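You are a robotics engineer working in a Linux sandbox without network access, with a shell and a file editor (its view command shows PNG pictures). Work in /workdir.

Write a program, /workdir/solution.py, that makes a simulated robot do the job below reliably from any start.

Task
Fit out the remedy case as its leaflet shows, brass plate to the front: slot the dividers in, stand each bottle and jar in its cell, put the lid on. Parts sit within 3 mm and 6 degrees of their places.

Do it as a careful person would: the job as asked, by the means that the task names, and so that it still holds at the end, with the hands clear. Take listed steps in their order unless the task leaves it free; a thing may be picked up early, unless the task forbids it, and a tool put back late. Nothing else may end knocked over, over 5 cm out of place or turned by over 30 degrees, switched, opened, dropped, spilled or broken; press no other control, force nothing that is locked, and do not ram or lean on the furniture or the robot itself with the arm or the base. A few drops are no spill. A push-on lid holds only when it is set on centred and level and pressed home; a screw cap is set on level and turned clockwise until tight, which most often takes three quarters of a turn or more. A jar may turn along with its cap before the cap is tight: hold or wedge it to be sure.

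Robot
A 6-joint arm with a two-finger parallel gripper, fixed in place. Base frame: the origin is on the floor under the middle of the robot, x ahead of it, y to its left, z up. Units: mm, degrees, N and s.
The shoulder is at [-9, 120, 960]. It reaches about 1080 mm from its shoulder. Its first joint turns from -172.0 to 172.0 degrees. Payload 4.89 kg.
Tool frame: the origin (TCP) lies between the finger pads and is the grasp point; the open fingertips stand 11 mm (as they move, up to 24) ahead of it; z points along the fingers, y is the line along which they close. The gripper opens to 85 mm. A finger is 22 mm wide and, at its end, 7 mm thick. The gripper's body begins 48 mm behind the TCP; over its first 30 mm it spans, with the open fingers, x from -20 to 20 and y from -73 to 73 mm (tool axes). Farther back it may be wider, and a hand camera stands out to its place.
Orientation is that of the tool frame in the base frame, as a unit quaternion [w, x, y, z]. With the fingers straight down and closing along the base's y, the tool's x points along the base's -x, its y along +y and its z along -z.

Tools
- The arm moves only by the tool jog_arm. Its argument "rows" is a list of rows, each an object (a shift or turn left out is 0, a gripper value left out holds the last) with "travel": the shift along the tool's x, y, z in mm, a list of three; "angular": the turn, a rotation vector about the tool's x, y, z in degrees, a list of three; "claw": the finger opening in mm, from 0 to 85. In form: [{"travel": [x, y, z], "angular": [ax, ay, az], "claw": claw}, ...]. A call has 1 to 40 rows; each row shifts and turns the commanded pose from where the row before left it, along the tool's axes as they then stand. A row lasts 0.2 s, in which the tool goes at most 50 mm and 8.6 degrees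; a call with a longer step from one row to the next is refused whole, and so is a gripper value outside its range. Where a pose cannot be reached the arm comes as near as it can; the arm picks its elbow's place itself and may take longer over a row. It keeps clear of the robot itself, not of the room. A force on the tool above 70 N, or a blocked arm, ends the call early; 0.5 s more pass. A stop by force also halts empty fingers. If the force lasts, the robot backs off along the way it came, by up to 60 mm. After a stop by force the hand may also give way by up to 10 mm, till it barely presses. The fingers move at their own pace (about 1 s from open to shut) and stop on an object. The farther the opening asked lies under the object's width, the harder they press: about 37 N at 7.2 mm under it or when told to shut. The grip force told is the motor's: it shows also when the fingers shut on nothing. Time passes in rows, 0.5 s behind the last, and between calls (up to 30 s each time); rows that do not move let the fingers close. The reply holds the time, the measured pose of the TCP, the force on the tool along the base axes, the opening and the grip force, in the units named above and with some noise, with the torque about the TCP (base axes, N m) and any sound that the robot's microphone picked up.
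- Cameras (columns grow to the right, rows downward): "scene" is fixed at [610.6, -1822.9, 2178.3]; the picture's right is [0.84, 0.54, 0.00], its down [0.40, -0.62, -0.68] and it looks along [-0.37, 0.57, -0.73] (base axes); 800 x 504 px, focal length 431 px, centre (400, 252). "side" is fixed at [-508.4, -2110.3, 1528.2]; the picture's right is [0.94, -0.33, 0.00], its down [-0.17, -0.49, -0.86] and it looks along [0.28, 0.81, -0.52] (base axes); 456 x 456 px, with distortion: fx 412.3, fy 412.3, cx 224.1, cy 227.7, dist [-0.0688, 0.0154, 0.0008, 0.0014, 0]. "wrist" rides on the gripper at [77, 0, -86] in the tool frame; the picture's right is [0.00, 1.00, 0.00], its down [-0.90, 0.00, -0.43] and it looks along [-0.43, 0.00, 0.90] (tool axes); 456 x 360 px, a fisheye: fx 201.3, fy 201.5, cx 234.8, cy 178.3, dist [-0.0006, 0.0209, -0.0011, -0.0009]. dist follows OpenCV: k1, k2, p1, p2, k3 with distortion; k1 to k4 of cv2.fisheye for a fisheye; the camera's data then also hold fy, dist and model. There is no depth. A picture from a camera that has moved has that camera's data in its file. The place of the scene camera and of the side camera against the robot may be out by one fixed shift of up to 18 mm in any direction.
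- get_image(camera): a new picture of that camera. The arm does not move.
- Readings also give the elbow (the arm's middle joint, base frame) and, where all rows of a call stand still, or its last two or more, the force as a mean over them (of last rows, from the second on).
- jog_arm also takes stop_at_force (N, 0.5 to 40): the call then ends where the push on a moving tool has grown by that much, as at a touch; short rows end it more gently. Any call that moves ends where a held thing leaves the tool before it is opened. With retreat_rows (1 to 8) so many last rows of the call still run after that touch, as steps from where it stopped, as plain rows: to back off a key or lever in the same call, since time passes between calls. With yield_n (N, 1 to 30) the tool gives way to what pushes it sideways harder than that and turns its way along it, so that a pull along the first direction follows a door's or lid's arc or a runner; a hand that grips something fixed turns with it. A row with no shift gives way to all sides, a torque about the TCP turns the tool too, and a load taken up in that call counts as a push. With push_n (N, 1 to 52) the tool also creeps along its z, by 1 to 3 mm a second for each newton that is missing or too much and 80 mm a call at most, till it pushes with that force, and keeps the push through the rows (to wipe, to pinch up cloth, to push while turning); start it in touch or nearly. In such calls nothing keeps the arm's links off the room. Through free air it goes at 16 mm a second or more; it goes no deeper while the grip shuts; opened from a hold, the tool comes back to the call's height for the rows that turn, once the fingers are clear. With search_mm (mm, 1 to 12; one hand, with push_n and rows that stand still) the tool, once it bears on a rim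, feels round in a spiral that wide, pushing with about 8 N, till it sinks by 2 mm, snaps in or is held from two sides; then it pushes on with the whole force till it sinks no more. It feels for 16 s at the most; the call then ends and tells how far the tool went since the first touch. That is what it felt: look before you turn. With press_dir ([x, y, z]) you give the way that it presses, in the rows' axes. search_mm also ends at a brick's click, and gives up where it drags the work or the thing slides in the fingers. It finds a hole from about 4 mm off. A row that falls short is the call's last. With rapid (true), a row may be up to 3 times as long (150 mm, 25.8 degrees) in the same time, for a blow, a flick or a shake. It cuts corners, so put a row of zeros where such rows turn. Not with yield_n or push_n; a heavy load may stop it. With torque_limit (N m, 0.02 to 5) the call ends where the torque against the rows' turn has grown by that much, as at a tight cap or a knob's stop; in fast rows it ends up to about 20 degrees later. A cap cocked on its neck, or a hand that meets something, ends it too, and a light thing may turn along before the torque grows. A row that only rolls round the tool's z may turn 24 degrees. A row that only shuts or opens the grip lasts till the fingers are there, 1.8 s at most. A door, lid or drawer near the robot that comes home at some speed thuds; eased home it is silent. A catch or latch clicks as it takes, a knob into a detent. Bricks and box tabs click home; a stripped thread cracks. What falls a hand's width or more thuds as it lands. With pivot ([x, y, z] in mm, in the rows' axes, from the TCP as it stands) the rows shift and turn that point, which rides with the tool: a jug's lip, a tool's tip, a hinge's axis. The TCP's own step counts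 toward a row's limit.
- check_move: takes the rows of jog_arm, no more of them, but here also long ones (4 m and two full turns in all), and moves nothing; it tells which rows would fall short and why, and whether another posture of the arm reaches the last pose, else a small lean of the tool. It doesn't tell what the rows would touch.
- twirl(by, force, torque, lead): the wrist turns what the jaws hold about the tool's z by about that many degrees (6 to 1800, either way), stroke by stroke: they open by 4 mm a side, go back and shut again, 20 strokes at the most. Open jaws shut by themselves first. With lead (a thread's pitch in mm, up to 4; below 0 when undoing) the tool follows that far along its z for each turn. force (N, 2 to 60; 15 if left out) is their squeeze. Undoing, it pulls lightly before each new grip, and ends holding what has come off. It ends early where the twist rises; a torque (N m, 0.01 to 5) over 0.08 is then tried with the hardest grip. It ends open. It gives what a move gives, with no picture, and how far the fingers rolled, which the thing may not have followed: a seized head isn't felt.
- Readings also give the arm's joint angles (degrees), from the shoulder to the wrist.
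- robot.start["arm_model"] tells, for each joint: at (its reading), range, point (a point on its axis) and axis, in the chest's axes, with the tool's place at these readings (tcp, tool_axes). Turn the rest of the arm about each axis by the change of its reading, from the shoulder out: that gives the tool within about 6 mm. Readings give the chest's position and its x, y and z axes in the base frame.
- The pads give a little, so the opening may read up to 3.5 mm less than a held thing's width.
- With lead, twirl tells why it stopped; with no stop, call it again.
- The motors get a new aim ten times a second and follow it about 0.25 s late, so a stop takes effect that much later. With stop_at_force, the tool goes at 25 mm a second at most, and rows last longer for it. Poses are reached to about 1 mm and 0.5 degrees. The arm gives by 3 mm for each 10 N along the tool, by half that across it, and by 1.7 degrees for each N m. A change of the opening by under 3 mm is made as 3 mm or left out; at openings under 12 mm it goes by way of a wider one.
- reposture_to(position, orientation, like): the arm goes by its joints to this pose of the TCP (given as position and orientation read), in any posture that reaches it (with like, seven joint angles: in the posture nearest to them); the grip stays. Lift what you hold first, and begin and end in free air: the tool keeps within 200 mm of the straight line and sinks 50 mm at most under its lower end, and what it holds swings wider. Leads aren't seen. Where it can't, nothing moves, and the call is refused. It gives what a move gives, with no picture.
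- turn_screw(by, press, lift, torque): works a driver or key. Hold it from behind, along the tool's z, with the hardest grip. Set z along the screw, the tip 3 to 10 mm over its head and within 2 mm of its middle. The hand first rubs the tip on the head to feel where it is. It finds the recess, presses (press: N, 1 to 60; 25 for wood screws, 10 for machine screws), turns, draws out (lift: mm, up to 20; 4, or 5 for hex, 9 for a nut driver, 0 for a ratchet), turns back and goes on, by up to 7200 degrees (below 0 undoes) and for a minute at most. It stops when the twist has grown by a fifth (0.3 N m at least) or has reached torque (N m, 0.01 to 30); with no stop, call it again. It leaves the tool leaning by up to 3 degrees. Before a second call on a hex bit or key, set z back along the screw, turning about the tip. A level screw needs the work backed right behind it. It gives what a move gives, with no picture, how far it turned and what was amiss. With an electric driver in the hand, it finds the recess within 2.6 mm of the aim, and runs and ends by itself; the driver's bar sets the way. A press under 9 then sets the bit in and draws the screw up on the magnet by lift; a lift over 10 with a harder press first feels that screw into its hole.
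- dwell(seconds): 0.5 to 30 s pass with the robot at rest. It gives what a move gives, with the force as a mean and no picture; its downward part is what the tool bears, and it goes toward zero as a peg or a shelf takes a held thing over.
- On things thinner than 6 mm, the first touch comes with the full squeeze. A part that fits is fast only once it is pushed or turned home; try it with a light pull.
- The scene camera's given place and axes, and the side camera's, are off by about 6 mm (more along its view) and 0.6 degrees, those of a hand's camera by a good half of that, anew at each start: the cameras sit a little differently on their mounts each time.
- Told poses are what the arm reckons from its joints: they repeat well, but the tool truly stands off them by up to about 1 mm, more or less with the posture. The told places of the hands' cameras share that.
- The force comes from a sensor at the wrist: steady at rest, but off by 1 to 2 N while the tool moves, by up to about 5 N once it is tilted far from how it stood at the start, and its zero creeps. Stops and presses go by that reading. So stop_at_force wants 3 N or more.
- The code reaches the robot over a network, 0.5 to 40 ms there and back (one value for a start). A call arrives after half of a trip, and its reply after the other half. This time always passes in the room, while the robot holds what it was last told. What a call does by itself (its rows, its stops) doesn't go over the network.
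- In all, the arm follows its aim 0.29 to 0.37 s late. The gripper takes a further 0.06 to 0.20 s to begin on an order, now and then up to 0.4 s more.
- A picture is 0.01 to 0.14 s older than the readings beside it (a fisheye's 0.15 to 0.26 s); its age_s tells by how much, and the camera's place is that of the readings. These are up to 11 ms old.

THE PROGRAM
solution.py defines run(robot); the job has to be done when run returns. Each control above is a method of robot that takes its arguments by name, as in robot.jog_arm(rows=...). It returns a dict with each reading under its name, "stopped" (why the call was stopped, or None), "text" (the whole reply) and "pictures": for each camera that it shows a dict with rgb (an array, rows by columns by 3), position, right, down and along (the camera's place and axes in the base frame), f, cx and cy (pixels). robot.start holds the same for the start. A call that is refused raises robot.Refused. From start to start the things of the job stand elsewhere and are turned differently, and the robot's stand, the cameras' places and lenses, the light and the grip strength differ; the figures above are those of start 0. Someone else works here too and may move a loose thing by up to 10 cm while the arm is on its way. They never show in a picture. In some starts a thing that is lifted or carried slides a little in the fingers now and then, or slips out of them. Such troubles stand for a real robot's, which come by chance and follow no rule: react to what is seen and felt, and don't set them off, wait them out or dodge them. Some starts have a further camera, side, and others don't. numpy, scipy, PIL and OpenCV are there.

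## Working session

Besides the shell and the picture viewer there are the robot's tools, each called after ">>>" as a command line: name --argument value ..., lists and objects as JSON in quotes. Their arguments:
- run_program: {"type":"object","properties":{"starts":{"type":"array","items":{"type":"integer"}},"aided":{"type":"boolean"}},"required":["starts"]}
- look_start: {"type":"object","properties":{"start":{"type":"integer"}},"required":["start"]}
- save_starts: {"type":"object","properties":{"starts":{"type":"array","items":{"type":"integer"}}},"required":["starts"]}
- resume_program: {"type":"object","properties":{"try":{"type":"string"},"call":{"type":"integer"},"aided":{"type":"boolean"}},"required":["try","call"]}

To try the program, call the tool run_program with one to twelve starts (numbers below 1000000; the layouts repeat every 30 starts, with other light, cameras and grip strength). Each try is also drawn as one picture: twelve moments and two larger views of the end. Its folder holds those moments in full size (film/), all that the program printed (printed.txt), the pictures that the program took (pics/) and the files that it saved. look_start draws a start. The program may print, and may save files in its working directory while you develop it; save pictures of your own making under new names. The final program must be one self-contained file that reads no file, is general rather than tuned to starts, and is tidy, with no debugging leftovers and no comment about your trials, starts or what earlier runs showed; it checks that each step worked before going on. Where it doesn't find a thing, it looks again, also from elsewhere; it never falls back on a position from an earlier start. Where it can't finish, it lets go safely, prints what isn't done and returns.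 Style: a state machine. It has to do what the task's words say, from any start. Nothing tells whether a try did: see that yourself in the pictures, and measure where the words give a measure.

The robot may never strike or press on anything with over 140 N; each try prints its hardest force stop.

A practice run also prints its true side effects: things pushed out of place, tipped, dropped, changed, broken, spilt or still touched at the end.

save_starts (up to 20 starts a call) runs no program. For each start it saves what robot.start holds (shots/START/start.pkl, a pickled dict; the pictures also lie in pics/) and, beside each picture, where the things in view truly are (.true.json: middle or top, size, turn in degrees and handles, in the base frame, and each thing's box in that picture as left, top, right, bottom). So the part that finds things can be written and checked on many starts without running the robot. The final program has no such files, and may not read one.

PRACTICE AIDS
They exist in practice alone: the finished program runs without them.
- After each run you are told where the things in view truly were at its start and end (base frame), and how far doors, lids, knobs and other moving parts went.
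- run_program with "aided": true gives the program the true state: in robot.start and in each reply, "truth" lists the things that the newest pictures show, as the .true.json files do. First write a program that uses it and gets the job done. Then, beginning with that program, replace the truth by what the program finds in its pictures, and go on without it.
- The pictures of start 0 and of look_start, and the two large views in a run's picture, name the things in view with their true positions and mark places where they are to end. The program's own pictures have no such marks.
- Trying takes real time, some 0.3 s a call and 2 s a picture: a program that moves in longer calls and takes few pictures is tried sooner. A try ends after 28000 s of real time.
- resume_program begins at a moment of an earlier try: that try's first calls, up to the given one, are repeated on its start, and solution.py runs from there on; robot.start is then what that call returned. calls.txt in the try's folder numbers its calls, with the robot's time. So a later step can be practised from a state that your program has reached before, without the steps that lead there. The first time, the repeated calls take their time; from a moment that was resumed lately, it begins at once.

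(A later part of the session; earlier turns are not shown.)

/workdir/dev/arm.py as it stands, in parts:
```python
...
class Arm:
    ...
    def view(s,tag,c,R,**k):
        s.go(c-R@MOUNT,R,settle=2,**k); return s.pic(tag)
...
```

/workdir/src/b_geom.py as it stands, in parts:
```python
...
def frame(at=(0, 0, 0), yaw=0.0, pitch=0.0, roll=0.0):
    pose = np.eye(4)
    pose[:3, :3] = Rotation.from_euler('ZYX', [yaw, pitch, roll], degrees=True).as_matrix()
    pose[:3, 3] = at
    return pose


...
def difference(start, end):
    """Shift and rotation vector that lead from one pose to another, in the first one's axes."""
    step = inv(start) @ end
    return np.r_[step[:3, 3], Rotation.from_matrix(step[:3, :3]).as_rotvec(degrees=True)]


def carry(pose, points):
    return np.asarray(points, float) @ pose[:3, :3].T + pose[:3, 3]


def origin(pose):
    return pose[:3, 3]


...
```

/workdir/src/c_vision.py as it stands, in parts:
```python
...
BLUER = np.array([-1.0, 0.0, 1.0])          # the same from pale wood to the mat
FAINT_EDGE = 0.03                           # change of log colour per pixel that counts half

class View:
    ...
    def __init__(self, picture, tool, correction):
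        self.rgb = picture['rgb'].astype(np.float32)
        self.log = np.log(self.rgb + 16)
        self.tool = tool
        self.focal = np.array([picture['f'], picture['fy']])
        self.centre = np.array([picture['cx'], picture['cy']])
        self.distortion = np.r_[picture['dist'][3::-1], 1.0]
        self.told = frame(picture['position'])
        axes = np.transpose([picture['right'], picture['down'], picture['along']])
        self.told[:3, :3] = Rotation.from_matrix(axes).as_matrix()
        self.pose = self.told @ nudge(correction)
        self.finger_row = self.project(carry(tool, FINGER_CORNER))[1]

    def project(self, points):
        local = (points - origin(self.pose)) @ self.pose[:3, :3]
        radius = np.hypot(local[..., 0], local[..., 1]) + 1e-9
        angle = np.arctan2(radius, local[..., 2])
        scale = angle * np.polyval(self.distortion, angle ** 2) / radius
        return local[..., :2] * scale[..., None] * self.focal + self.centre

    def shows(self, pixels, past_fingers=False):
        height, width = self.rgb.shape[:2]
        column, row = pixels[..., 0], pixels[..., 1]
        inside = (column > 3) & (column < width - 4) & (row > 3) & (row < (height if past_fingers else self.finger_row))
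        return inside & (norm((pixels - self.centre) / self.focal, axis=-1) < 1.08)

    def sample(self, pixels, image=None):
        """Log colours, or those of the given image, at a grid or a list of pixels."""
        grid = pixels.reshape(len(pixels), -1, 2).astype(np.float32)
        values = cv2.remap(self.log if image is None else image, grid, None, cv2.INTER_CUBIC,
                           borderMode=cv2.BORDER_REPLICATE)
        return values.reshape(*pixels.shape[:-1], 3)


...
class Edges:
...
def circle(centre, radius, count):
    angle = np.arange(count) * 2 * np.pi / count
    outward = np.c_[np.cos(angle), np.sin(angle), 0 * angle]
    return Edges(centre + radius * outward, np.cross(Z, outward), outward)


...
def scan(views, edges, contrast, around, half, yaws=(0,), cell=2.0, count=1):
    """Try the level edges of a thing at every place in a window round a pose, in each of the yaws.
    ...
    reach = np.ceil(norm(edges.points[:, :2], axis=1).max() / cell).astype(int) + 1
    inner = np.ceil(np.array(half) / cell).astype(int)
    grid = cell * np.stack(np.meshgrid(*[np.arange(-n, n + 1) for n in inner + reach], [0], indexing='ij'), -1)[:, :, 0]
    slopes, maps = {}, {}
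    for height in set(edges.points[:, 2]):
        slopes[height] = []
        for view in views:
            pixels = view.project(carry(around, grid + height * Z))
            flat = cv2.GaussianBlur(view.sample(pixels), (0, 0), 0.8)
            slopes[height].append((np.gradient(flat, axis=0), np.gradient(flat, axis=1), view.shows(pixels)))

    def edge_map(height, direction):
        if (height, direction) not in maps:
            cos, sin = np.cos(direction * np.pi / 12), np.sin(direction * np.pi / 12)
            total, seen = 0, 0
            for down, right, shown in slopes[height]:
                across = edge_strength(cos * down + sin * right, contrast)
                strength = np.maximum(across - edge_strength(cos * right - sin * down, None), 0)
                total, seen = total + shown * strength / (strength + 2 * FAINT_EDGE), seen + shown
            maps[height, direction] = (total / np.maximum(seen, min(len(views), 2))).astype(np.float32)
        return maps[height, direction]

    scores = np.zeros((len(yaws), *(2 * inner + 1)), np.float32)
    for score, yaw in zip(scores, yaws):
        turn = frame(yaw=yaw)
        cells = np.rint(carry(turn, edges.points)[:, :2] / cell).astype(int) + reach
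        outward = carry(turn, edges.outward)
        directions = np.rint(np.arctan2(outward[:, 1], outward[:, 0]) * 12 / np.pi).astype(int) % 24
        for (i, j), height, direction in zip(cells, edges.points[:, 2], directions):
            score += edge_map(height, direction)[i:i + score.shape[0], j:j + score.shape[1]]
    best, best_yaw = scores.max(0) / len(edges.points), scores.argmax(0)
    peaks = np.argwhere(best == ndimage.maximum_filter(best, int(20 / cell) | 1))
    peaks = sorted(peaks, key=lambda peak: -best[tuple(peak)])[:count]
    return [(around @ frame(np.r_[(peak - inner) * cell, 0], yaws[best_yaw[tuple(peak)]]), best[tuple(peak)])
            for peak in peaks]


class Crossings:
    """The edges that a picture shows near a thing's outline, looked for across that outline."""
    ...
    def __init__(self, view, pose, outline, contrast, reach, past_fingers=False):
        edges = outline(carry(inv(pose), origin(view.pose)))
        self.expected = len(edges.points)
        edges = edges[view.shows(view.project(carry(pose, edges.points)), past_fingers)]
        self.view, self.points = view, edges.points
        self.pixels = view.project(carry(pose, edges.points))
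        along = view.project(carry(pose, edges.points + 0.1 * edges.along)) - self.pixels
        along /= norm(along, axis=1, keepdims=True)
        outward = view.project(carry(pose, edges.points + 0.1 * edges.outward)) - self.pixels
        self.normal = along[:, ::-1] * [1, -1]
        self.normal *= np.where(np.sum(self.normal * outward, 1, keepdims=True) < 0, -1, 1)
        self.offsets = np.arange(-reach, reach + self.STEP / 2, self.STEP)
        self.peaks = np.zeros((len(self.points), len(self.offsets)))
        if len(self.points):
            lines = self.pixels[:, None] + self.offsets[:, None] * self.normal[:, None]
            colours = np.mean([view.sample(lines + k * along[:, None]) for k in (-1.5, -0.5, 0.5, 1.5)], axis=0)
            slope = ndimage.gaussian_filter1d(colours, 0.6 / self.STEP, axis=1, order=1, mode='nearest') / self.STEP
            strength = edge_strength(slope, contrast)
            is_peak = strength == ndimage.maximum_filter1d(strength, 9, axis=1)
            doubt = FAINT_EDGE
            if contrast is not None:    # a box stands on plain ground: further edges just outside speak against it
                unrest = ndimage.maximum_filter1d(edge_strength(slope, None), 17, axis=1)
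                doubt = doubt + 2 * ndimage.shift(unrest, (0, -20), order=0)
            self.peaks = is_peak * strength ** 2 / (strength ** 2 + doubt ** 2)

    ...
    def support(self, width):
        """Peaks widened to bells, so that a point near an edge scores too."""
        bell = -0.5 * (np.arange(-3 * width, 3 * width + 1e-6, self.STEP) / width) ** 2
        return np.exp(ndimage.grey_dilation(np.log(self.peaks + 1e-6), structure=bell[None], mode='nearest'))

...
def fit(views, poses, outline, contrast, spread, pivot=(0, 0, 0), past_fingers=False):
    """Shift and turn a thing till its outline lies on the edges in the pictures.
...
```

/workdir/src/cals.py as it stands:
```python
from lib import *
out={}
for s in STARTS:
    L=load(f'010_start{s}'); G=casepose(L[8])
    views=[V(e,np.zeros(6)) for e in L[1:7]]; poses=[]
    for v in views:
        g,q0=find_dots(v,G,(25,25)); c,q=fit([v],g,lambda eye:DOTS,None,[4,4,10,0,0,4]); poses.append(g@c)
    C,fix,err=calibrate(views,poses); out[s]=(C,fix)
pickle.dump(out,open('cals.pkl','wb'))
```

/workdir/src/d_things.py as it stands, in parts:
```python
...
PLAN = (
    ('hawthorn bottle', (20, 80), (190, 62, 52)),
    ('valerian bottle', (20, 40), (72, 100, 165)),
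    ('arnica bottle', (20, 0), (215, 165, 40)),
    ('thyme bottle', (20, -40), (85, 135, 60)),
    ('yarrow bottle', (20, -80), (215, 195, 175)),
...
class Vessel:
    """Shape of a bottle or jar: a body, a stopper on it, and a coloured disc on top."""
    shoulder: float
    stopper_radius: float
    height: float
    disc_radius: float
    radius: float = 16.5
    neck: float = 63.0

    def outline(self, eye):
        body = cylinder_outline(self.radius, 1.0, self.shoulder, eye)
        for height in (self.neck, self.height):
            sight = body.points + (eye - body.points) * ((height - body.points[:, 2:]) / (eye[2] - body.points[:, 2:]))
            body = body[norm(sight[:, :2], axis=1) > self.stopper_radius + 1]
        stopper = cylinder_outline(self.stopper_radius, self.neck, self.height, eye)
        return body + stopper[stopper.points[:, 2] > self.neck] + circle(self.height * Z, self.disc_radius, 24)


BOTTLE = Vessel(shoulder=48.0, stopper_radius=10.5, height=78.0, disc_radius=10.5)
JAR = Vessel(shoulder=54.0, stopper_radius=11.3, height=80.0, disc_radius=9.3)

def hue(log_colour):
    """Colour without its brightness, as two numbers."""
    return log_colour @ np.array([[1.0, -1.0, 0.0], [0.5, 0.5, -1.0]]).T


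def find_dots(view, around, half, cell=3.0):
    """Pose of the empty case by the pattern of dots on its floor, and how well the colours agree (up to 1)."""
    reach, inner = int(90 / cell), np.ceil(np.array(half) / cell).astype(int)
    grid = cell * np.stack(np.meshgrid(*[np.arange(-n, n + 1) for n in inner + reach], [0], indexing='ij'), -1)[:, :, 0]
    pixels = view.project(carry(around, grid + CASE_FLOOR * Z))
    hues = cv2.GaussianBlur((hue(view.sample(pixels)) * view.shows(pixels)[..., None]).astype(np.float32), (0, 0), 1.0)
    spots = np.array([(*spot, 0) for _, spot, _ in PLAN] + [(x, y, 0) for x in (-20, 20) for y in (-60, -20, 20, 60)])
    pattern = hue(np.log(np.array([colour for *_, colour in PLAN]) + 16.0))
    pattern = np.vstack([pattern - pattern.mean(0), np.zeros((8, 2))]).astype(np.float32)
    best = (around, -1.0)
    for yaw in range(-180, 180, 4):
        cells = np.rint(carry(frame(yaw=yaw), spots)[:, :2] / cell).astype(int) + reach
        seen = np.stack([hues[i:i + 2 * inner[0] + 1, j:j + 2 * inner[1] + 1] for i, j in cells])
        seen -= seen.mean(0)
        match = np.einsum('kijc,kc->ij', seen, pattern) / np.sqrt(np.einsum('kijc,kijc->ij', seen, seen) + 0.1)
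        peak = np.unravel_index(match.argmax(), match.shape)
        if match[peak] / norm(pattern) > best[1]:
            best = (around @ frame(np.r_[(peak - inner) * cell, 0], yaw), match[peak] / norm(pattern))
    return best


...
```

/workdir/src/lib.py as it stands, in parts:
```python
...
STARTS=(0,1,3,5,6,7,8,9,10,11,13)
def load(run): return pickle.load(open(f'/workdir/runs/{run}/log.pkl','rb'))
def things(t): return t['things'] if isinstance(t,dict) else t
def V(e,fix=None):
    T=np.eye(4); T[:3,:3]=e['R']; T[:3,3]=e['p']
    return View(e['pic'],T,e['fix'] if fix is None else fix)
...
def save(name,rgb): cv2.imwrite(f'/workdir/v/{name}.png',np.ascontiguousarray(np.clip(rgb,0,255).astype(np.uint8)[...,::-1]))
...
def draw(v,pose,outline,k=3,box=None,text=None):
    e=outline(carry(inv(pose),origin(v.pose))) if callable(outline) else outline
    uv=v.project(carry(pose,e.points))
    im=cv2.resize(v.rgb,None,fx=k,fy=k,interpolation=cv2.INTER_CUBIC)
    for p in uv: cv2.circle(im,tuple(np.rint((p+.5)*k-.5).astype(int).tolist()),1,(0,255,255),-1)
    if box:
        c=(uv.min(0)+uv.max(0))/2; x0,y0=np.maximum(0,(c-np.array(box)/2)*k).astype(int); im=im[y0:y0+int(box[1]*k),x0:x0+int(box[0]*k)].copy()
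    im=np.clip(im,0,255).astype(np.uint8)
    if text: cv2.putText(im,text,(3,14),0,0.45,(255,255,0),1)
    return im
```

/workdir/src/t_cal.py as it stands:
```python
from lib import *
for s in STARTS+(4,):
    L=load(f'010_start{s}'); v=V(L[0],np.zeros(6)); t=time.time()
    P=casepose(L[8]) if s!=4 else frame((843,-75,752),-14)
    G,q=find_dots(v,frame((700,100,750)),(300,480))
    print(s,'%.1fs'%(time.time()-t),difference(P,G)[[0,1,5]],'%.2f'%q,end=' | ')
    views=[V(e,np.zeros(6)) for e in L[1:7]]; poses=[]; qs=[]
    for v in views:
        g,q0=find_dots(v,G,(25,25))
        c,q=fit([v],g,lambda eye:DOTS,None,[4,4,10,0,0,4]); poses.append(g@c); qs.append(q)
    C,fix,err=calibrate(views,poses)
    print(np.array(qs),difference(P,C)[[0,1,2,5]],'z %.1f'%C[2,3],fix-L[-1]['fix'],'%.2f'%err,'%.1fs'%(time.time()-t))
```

```bash
cd /workdir/src; python - <<'E'
s=open('c_vision.py').read()
s=s.replace("""            colours = np.mean([view.sample(lines + k * along[:, None]) for k in (-1.5, -0.5, 0.5, 1.5)], axis=0)
            slope = ndimage.gaussian_filter1d(colours, 0.6 / self.STEP, axis=1, order=1, mode='nearest') / self.STEP
""","""            colours = np.mean([view.sample(lines + k * along[:, None]) for k in (-1.5, -0.5, 0.5, 1.5)], axis=0)
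            slope = ndimage.gaussian_filter1d(colours, 0.6 / self.STEP, axis=1, order=1, mode='nearest') / self.STEP
            slope /= 0.75 * ndimage.maximum_filter1d(colours, 25, axis=1)
""")
s=s.replace("""        self.rgb = picture['rgb'].astype(np.float32)
        self.log = np.log(self.rgb + 16)
""","""        self.rgb = picture['rgb'].astype(np.float32) + DARK
""")
s=s.replace("FAINT_EDGE = 0.03 ","DARK = 16.0                                 # added to all colours, so that the grain in shadows counts for less\nFAINT_EDGE = 0.03 ")
s=s.replace('''    def sample(self, pixels, image=None):
        """Log colours, or those of the given image, at a grid or a list of pixels."""
        grid = pixels.reshape(len(pixels), -1, 2).astype(np.float32)
        values = cv2.remap(self.log if image is None else image, grid, None, cv2.INTER_CUBIC,
                           borderMode=cv2.BORDER_REPLICATE)
        return values.reshape(*pixels.shape[:-1], 3)
''','''    def sample(self, pixels):
        """Colours at a grid or a list of pixels."""
        grid = pixels.reshape(len(pixels), -1, 2).astype(np.float32)
        colours = cv2.remap(self.rgb, grid, None, cv2.INTER_CUBIC, borderMode=cv2.BORDER_REPLICATE)
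        return np.maximum(colours, DARK).reshape(*pixels.shape[:-1], 3)
''')
s=s.replace("flat = cv2.GaussianBlur(view.sample(pixels), (0, 0), 0.8)","flat = cv2.GaussianBlur(np.log(view.sample(pixels)), (0, 0), 0.8)")
open('c_vision.py','w').write(s)
s=open('d_things.py').read()
s=s.replace("""def hue(log_colour):
    \"\"\"Colour without its brightness, as two numbers.\"\"\"
    return log_colour @""","""def hue(colour):
    \"\"\"Colour without its brightness, as two numbers.\"\"\"
    return np.log(colour) @""").replace("hue(np.log(np.array([colour for *_, colour in PLAN]) + 16.0))","hue(np.array([colour for *_, colour in PLAN]) + DARK)")
open('d_things.py','w').write(s)
E
sed -i 's/im=cv2.resize(v.rgb,None/im=cv2.resize(v.rgb-16,None/' lib.py
python t_cal.py | cut -d'|' -f2; python cals.py
cat > t_v2.py <<'E'
from lib import *
import dataclasses as dc
CAL=pickle.load(open('cals.pkl','rb'))
data={0:[],1:[]}
for s in STARTS:
    L=load(f'010_start{s}'); C,fix=CAL[s]
    for i,(n,_,_) in enumerate(PLAN):
        n=n.split()[0]; es=[[e for e in L if e['tag']==tag+' '+n][0] for tag in('look','over')]
        t=[t for t in things(es[0]['truth']) if n in t['name']][0]
        data[i//5].append((s,n,[V(e,fix) for e in es],frame((*t['centre'][:2],C[2,3]))))
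for k,M in ((0,dc.replace(BOTTLE,radius=16,shoulder=43)),(1,JAR)):
  for it in range(3):
    poses=[P@fit(vs,P,M.outline,None,[3,3,0,0,0,0])[0] for s,n,vs,P in data[k]]
    for f in ('shoulder','stopper_radius','height','disc_radius','radius'):
        sc=[]
        ds=np.array([-3,0,3]) if f=='shoulder' else np.array([-.7,0,.7]) if f=='height' else np.array([-.2,0,.2])
        for d in ds:
            M2=dc.replace(M,**{f:getattr(M,f)+d})
            sc.append(np.mean([Crossings(v,P,M2.outline,None,4).support(.5)[:,16].mean() for (s,n,vs,_),P in zip(data[k],poses) for v in vs]))
        M=dc.replace(M,**{f:round(float(getattr(M,f)+ds[np.argmax(sc)]),2)})
  print(M,max(sc))
  out=[]
  for s,n,vs,P in data[k]:
        G=P@frame((3,-3,0)); r=[]
        for v in vs:
            c,q=fit([v],G,M.outline,None,[5,5,0,0,0,0]); r+=[*difference(P,G@c)[:2],q]
        out.append(r)
  out=np.array(out); print(out.mean(0),out.std(0),out.min(0),out.max(0)); print('look-over',(out[:,:2]-out[:,3:5]).mean(0),(out[:,:2]-out[:,3:5]).std(0))
E
python t_v2.py
```

```text
 [0.87 0.88 0.89 0.89 0.89 0.89] [ 0.02  0.01  0.37 -0.01] z 752.4 [ 0.02  0.06 -0.02  0.01  0.    0.  ] 0.01 2.3s
 [0.85 0.85 0.89 0.88 0.87 0.86] [0.02 0.02 1.29 0.  ] z 753.3 [ 0.16 -0.08 -0.05 -0.03 -0.03 -0.03] 0.01 2.4s
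 [0.86 0.87 0.88 0.87 0.87 0.87] [ 0.02  0.02  0.09 -0.01] z 752.1 [ 0.06 -0.1  -0.07 -0.04 -0.02  0.  ] 0.01 2.2s
 [0.85 0.85 0.87 0.85 0.83 0.84] [0.02 0.01 0.09 0.01] z 752.1 [-0.   -0.06 -0.09 -0.03  0.01 -0.01] 0.01 2.1s
 [0.87 0.88 0.92 0.89 0.89 0.89] [ 0.01 -0.    0.19  0.  ] z 752.2 [ 0.08 -0.1  -0.04 -0.03 -0.02 -0.01] 0.01 2.1s
 [0.86 0.88 0.93 0.89 0.88 0.9 ] [ 0.    0.   -0.5   0.01] z 751.5 [-0.05 -0.04 -0.02 -0.01  0.02 -0.01] 0.01 2.2s
 [0.74 0.82 0.79 0.81 0.83 0.81] [ 0.01  0.06  0.27 -0.  ] z 752.3 [-0.1  -0.07 -0.08 -0.03  0.04  0.01] 0.21 2.4s
 [0.81 0.84 0.85 0.8  0.8  0.85] [ 0.08  0.09  2.11 -0.01] z 754.1 [ 0.29 -0.11  0.63  0.07 -0.05 -0.08] 0.23 2.4s
 [0.85 0.89 0.92 0.89 0.88 0.89] [0.   0.01 0.25 0.  ] z 752.3 [-0.04 -0.11 -0.05 -0.04  0.01 -0.01] 0.21 2.2s
 [0.86 0.9  0.9  0.89 0.89 0.89] [ 0.02  0.01  0.45 -0.01] z 752.5 [ 0.02 -0.08 -0.07 -0.03 -0.   -0.  ] 0.00 2.5s
 [0.75 0.8  0.85 0.83 0.77 0.84] [-0.    0.02  1.41  0.01] z 753.4 [ 0.11 -0.11 -0.06 -0.03 -0.02 -0.03] 0.22 2.6s
 [0.85 0.88 0.88 0.86 0.88 0.89] [ 2.12  1.16  1.96 -0.  ] z 754.0 [ 5.26  1.82  6.67 -0.15  0.4   0.28] 0.22 2.6s
Vessel(shoulder=46.0, stopper_radius=10.3, height=78.7, disc_radius=10.3, radius=15.8, neck=63.0) 0.5580552763928195
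[-0.46  0.09  0.64  0.17  0.03  0.62] [0.51 0.57 0.06 0.52 0.71 0.06] [-1.51 -1.03  0.49 -0.73 -1.36  0.38] [0.63 1.6  0.82 1.33 1.78 0.73]
look-over [-0.62  0.07] [0.48 0.37]
Vessel(shoulder=51.0, stopper_radius=11.1, height=80.0, disc_radius=8.9, radius=16.5, neck=63.0) 0.5735638558976144
[-0.03  0.04  0.63  0.18  0.03  0.58] [0.41 0.59 0.1  0.42 0.58 0.08] [-1.33 -2.34  0.33 -0.68 -2.25  0.22] [0.75 1.41 0.78 1.44 1.44 0.71]
look-over [-0.21  0.01] [0.3  0.59]
```

```bash
cd /workdir/src; sed -i 's/^BOTTLE = .*/BOTTLE = Vessel(radius=15.9, shoulder=46.0, stopper_radius=10.3, height=78.7, disc_radius=10.3)/; s/^JAR = .*/JAR = Vessel(radius=16.5, shoulder=52.0, stopper_radius=11.1, height=80.0, disc_radius=8.9)/' d_things.py
python - <<'E'
s=open('/workdir/src/d_things.py').read()
s=s.replace("""    shoulder: float
    stopper_radius""","""    radius: float
    shoulder: float
    stopper_radius""").replace("    radius: float = 16.5\n","")
open('/workdir/src/d_things.py','w').write(s)
E
cat > t_v3.py <<'E'
from lib import *
CAL=pickle.load(open('cals.pkl','rb'))
E=circle(79.5*Z,10.2,24)
for s in STARTS:
    L=load(f'010_start{s}'); C,fix=CAL[s]; t0=time.time()
    tr=[t for t in things(L[0]['truth']) if 'bottle' in t['name'] or 'jar' in t['name']]; T=np.array([t['centre'][:2] for t in tr])
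    vs=[V(L[i],fix) for i in (0,1,7,8)]
    r=scan(vs,E,None,C@frame((-50,0,0)),(200,480),cell=1.5,count=30)
    good=[];bad=[]
    for p,q in r:
        d=norm(T-p[:2,3],axis=1)
        near=[v for v in vs[1:] if gap(v.pose,p)<260]
        best=max((fit(near,p,M.outline,None,[3,3,0,0,0,0])[1],k) for k,M in enumerate((BOTTLE,JAR))) if near else (0,0)
        (good if d.min()<4 else bad).append((round(float(q),2),round(float(best[0]),2),'bj'[best[1]]==('b' if 'bottle' in tr[d.argmin()]['name'] else 'j')))
    print(s,'%.1fs'%(time.time()-t0),len(good),'min scan',min(g[0] for g in good),'min fit',min(g[1] for g in good),'kind ok',sum(g[2] for g in good),'| bad',max(b[0] for b in bad),sorted(b[1] for b in bad)[-3:])
E
python t_v3.py
```

```text
0 5.0s 10 min scan 0.4 min fit 0.52 kind ok 8 | bad 0.44 [0.36, 0.38, 0.38]
1 4.8s 10 min scan 0.39 min fit 0.53 kind ok 9 | bad 0.4 [0.36, 0.37, 0.4]
3 4.9s 10 min scan 0.35 min fit 0.51 kind ok 6 | bad 0.38 [0.38, 0.39, 0.41]
5 5.0s 10 min scan 0.34 min fit 0.55 kind ok 5 | bad 0.41 [0.32, 0.32, 0.33]
6 5.0s 10 min scan 0.3 min fit 0.58 kind ok 8 | bad 0.38 [0.36, 0.37, 0.39]
7 4.7s 10 min scan 0.38 min fit 0.56 kind ok 8 | bad 0.38 [0.39, 0.41, 0.42]
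8 4.7s 10 min scan 0.27 min fit 0.46 kind ok 8 | bad 0.38 [0.38, 0.39, 0.4]
9 5.1s 10 min scan 0.28 min fit 0.46 kind ok 7 | bad 0.4 [0.36, 0.37, 0.39]
10 5.2s 9 min scan 0.34 min fit 0.58 kind ok 8 | bad 0.41 [0.36, 0.37, 0.38]
11 4.8s 10 min scan 0.35 min fit 0.54 kind ok 6 | bad 0.44 [0.36, 0.37, 0.43]
13 5.1s 10 min scan 0.27 min fit 0.44 kind ok 6 | bad 0.4 [0.28, 0.32, 0.36]
```

```bash
cd /workdir/src; python - <<'E'
s=open('c_vision.py').read()
a=s.index("    scores = np.zeros((len(yaws)"); b=s.index("    peaks = np.argwhere")
s=s[:a]+'''    quarters = np.rint(np.arctan2(edges.outward[:, 1], edges.outward[:, 0]) * 2 / np.pi + 0.01).astype(int) % 4
    scores = []
    for yaw in yaws:
        turn = frame(yaw=yaw)
        cells = np.rint(carry(turn, edges.points)[:, :2] / cell).astype(int) + reach
        outward = carry(turn, edges.outward)
        directions = np.rint(np.arctan2(outward[:, 1], outward[:, 0]) * 12 / np.pi).astype(int) % 24
        sums = np.zeros((4, *(2 * inner + 1)), np.float32)
        for (i, j), height, direction, quarter in zip(cells, edges.points[:, 2], directions, quarters):
            sums[quarter] += edge_map(height, direction)[i:i + sums.shape[1], j:j + sums.shape[2]]
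        scores.append(np.prod(sums / np.bincount(quarters)[:, None, None] + 0.03, axis=0) ** 0.25)
    best, best_yaw = np.max(scores, axis=0), np.argmax(scores, axis=0)
'''+s[b:]
s=s.replace("total, seen = total + shown * strength / (strength + 2 * FAINT_EDGE), seen + shown","total, seen = total + shown * np.sqrt(strength / (strength + 2 * FAINT_EDGE)), seen + shown")
s=s.replace("maps[height, direction] = (total / np.maximum(seen, min(len(views), 2))).astype(np.float32)","maps[height, direction] = (total / np.maximum(seen, min(len(views), 1.3))).astype(np.float32) ** 2")
open('c_vision.py','w').write(s)
E
python t_v3.py
cat > t_v4.py <<'E'
from lib import *
CAL=pickle.load(open('cals.pkl','rb'))
rows=[]
for s in STARTS:
    L=load(f'010_start{s}'); C,fix=CAL[s]; row=[]
    vs=[V(L[i],fix) for i in (1,7,8)]
    for i,(n,_,_) in enumerate(PLAN):
        t=[t for t in things(L[0]['truth']) if n.split()[0] in t['name']][0]; P=frame((*t['centre'][:2],C[2,3]))
        v=min(vs,key=lambda v:gap(v.pose,P)); uv=v.project(carry(P,[0,0,50])).astype(int)
        row.append(cv2.resize(v.rgb[max(0,uv[1]-22):uv[1]+22,uv[0]-25:uv[0]+25]-16,None,fx=3,fy=3,interpolation=cv2.INTER_CUBIC))
    rows+=row
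save('a',grid(rows,10))
E
python t_v4.py
```

```text
0 5.1s 10 min scan 0.38 min fit 0.52 kind ok 8 | bad 0.39 [0.35, 0.38, 0.38]
1 4.9s 10 min scan 0.37 min fit 0.52 kind ok 9 | bad 0.32 [0.36, 0.37, 0.37]
3 4.8s 10 min scan 0.33 min fit 0.51 kind ok 6 | bad 0.33 [0.39, 0.41, 0.41]
5 4.8s 9 min scan 0.33 min fit 0.56 kind ok 5 | bad 0.41 [0.33, 0.36, 0.54]
6 4.7s 10 min scan 0.25 min fit 0.59 kind ok 7 | bad 0.29 [0.36, 0.37, 0.39]
7 4.8s 10 min scan 0.32 min fit 0.56 kind ok 7 | bad 0.31 [0.39, 0.39, 0.43]
8 5.1s 10 min scan 0.31 min fit 0.46 kind ok 8 | bad 0.32 [0.37, 0.38, 0.4]
9 5.4s 10 min scan 0.24 min fit 0.46 kind ok 7 | bad 0.31 [0.35, 0.35, 0.37]
10 5.3s 10 min scan 0.3 min fit 0.6 kind ok 8 | bad 0.36 [0.37, 0.37, 0.39]
11 4.8s 10 min scan 0.35 min fit 0.55 kind ok 6 | bad 0.4 [0.36, 0.37, 0.42]
13 4.9s 9 min scan 0.28 min fit 0.44 kind ok 5 | bad 0.32 [0.32, 0.36, 0.43]
```

View /workdir/v/a.png

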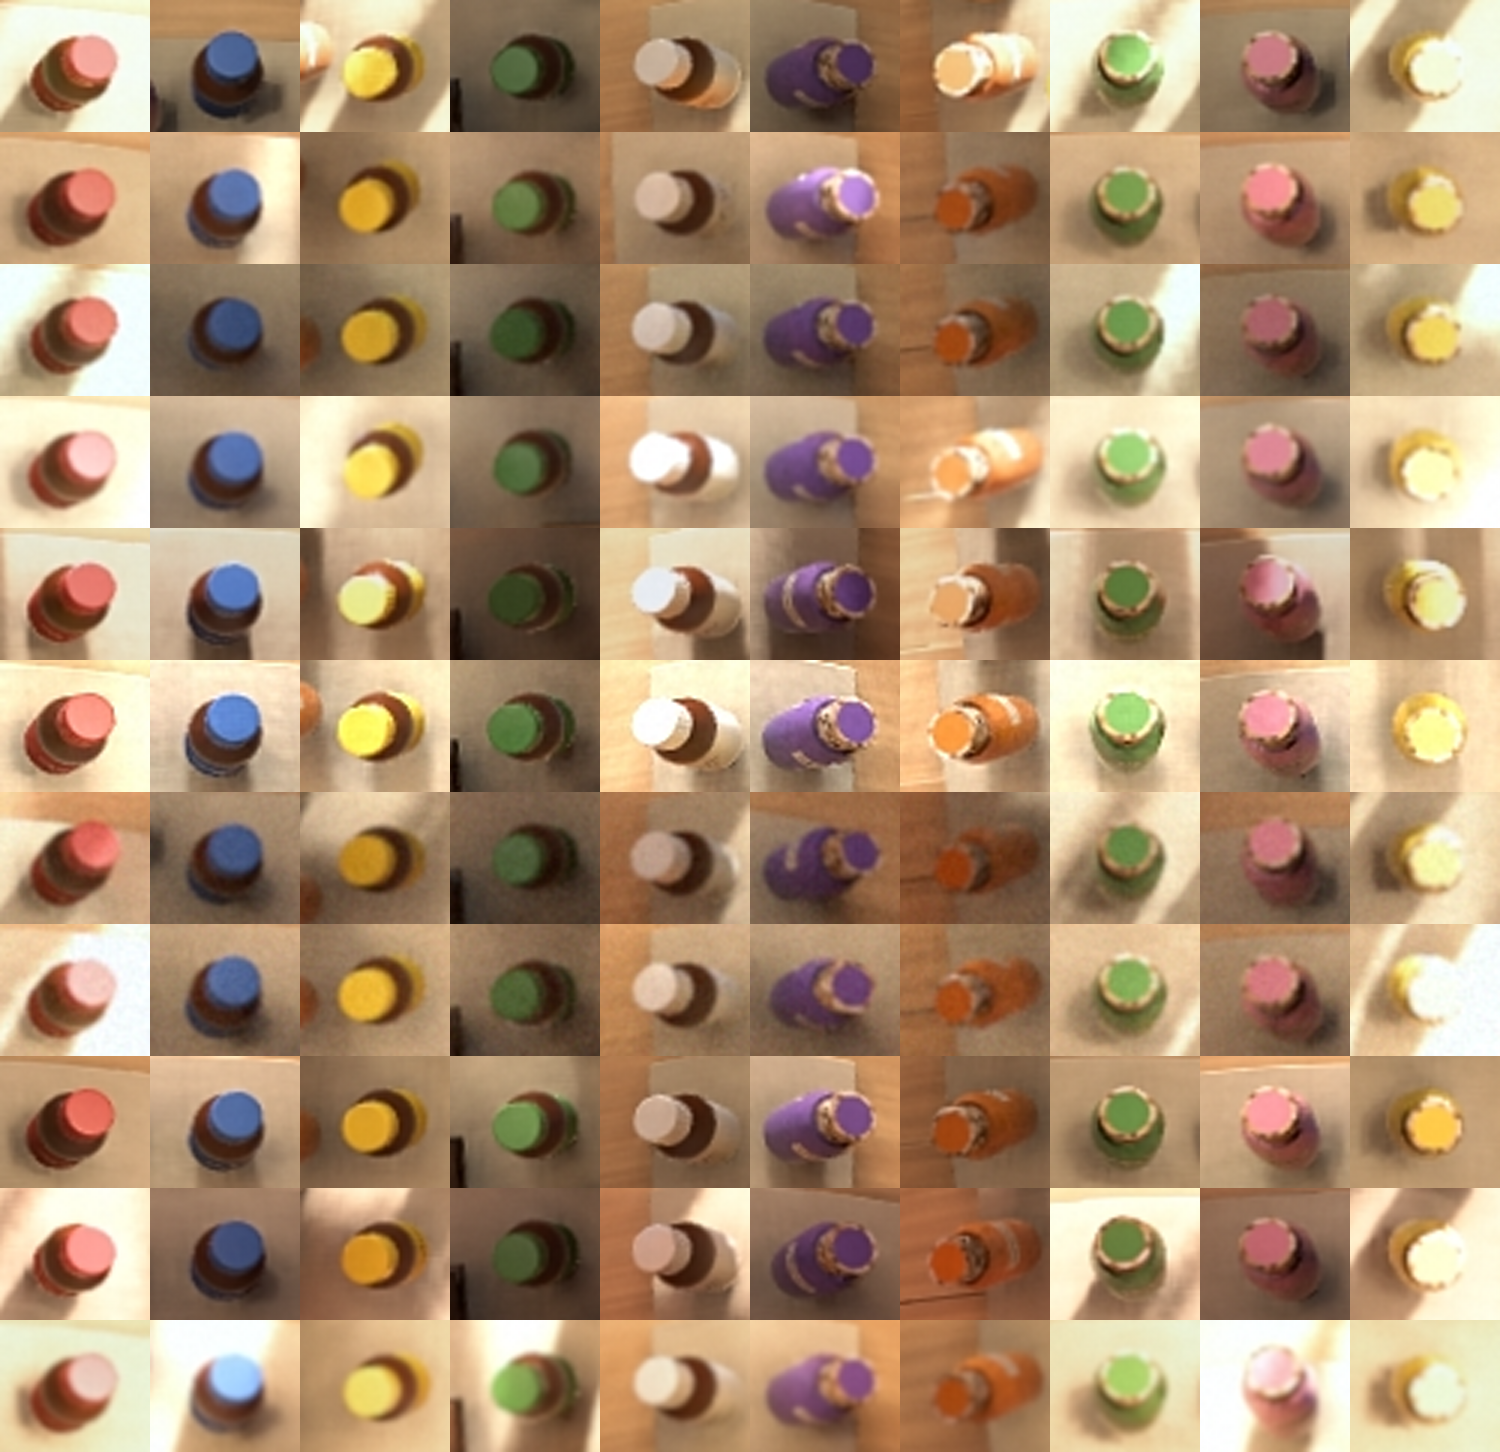

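```bash
cd /workdir/src; cat > t_v5.py <<'E'
from lib import *
CAL=pickle.load(open('cals.pkl','rb'))
def patch(v,P,r,z,facing=True):
    eye=carry(inv(P),origin(v.pose)); a=np.degrees(np.arctan2(eye[1],eye[0]))
    pts=np.array([carry(frame(yaw=a+d),[r,0,z]) for d in (-50,-25,0,25,50)])
    uv=v.project(carry(P,pts)); return v.sample(uv)[v.shows(uv)]
D={}
for s in STARTS:
    L=load(f'010_start{s}'); C,fix=CAL[s]
    v=V(L[1],fix); dots=v.sample(v.project(carry(C,[(*c,10) for _,c,_ in PLAN])))
    cast=hue(dots).mean(0)-hue(np.array([c for *_,c in PLAN])+DARK).mean(0); print(s,cast,end=' ')
    for i,(n,_,_) in enumerate(PLAN):
        n=n.split()[0]; M=BOTTLE if i<5 else JAR
        t=[t for t in things(L[0]['truth']) if n in t['name']][0]; P=frame((*t['centre'][:2],C[2,3]))
        vs=[V(L[k],fix) for k in (1,7,8)]; vs=[v for v in vs if gap(v.pose,P)<260]+[V(e,fix) for e in L if e['tag'] in('look '+n,'over '+n)][:2]
        P=P@fit(vs,P,M.outline,None,[3,3,0,0,0,0])[0]
        for v in vs:
            D.setdefault((i,'disc'),[]).append(patch(v,P,4,79))
            if gap(v.pose,P)>50:
                D.setdefault((i,'body'),[]).append(patch(v,P,16,12))
            D.setdefault((i,'shoulder'),[]).append(patch(v,P,15.3,53))
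            if gap(v.pose,P)>50: D.setdefault((i,'neck'),[]).append(patch(v,P,10.5,71))
im=np.full((900,1800,3),255,np.uint8)
for (i,part),c in D.items():
    c=np.vstack(c); k=['disc','body','shoulder','neck'].index(part)
    ok=c.max(1)<245; h=hue(c[ok]); print(PLAN[i][0],part,np.median(c[ok],0)-16,np.median(h,0),'%.2f'%ok.mean()) if part!='neck' or i>4 else None
    for x in h: cv2.circle(im,(int(450*k+170+x[0]*230),int(500-x[1]*300)),2,PLAN[i][2] if i not in(4,7,9) else {4:(0,0,0),7:(0,220,220),9:(140,140,0)}[i],-1)
save('a',im)
E
python t_v5.py
```

```text
0 [-0.01 -0.06] 1 [0.06 0.04] 3 [0.02 0.  ] 5 [-0.02 -0.08] 6 [0.1  0.04] 7 [ 0.03 -0.02] 8 [ 0.04 -0.03] 9 [0.06 0.04] 10 [0.06 0.02] 11 [ 0.09 -0.02] 13 [0.05 0.05] hawthorn bottle disc [197.98  77.62  67.58] [0.79 0.52] 0.35
hawthorn bottle body [126.96  50.7   32.85] [0.81 0.66] 0.84
hawthorn bottle shoulder [101.18  62.27  38.28] [0.46 0.61] 1.00
valerian bottle disc [ 78.84 100.29 145.15] [-0.21 -0.46] 0.91
valerian bottle body [57.53 54.99 68.27] [ 0.05 -0.05] 0.91
valerian bottle shoulder [69.4  41.31 28.94] [0.44 0.49] 1.00
arnica bottle disc [214.65 158.02  37.68] [0.28 1.3 ] 0.27
arnica bottle body [166.7  131.    45.51] [0.23 0.9 ] 0.82
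arnica bottle shoulder [99.24 59.93 34.64] [0.44 0.67] 1.00
thyme bottle disc [ 86.24 116.11  59.45] [-0.27  0.5 ] 0.97
thyme bottle body [52.58 55.98 25.28] [-0.08  0.54] 0.98
thyme bottle shoulder [71.11 41.55 25.4 ] [0.42 0.54] 1.00
yarrow bottle disc [208.85 180.29 157.79] [0.15 0.19] 0.40
yarrow bottle body [169.2  141.91 117.3 ] [0.15 0.25] 0.71
yarrow bottle shoulder [93.08 53.54 33.37] [0.46 0.58] 1.00
violet jar disc [89.47 53.5  98.11] [ 0.4  -0.29] 0.97
violet jar body [90.69 64.8  80.86] [ 0.28 -0.06] 1.00
violet jar shoulder [87.07 55.13 94.14] [ 0.36 -0.22] 0.97
violet jar neck [130.39  95.34  72.59] [0.27 0.36] 0.89
marigold jar disc [166.45  72.56  19.48] [0.7  1.26] 0.46
marigold jar body [157.48  94.96  53.62] [0.45 0.69] 0.79
marigold jar shoulder [189.53  99.68  38.8 ] [0.56 0.9 ] 0.65
marigold jar neck [148.   106.29  76.57] [0.29 0.43] 0.79
sage jar disc [113.26 156.85  77.63] [-0.26  0.48] 1.00
sage jar body [113.31 106.06  62.57] [0.03 0.44] 0.91
sage jar shoulder [102.32 115.09  60.42] [-0.04  0.5 ] 0.96
sage jar neck [147.81 114.75  80.3 ] [0.25 0.45] 0.94
rose jar disc [203.66 118.52 126.99] [0.49 0.19] 0.54
rose jar body [128.61  81.58  72.24] [0.38 0.31] 0.90
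rose jar shoulder [140.32  78.85  81.91] [0.5  0.24] 0.78
rose jar neck [120.17  80.12  59.59] [0.32 0.44] 0.94
linden jar disc [205.8  149.67  36.9 ] [0.28 1.21] 0.25
linden jar body [157.8  120.03  50.62] [0.24 0.84] 0.66
linden jar shoulder [180.59 134.11  50.84] [0.25 0.96] 0.58
linden jar neck [151.56 110.39  75.06] [0.29 0.46] 0.67
```

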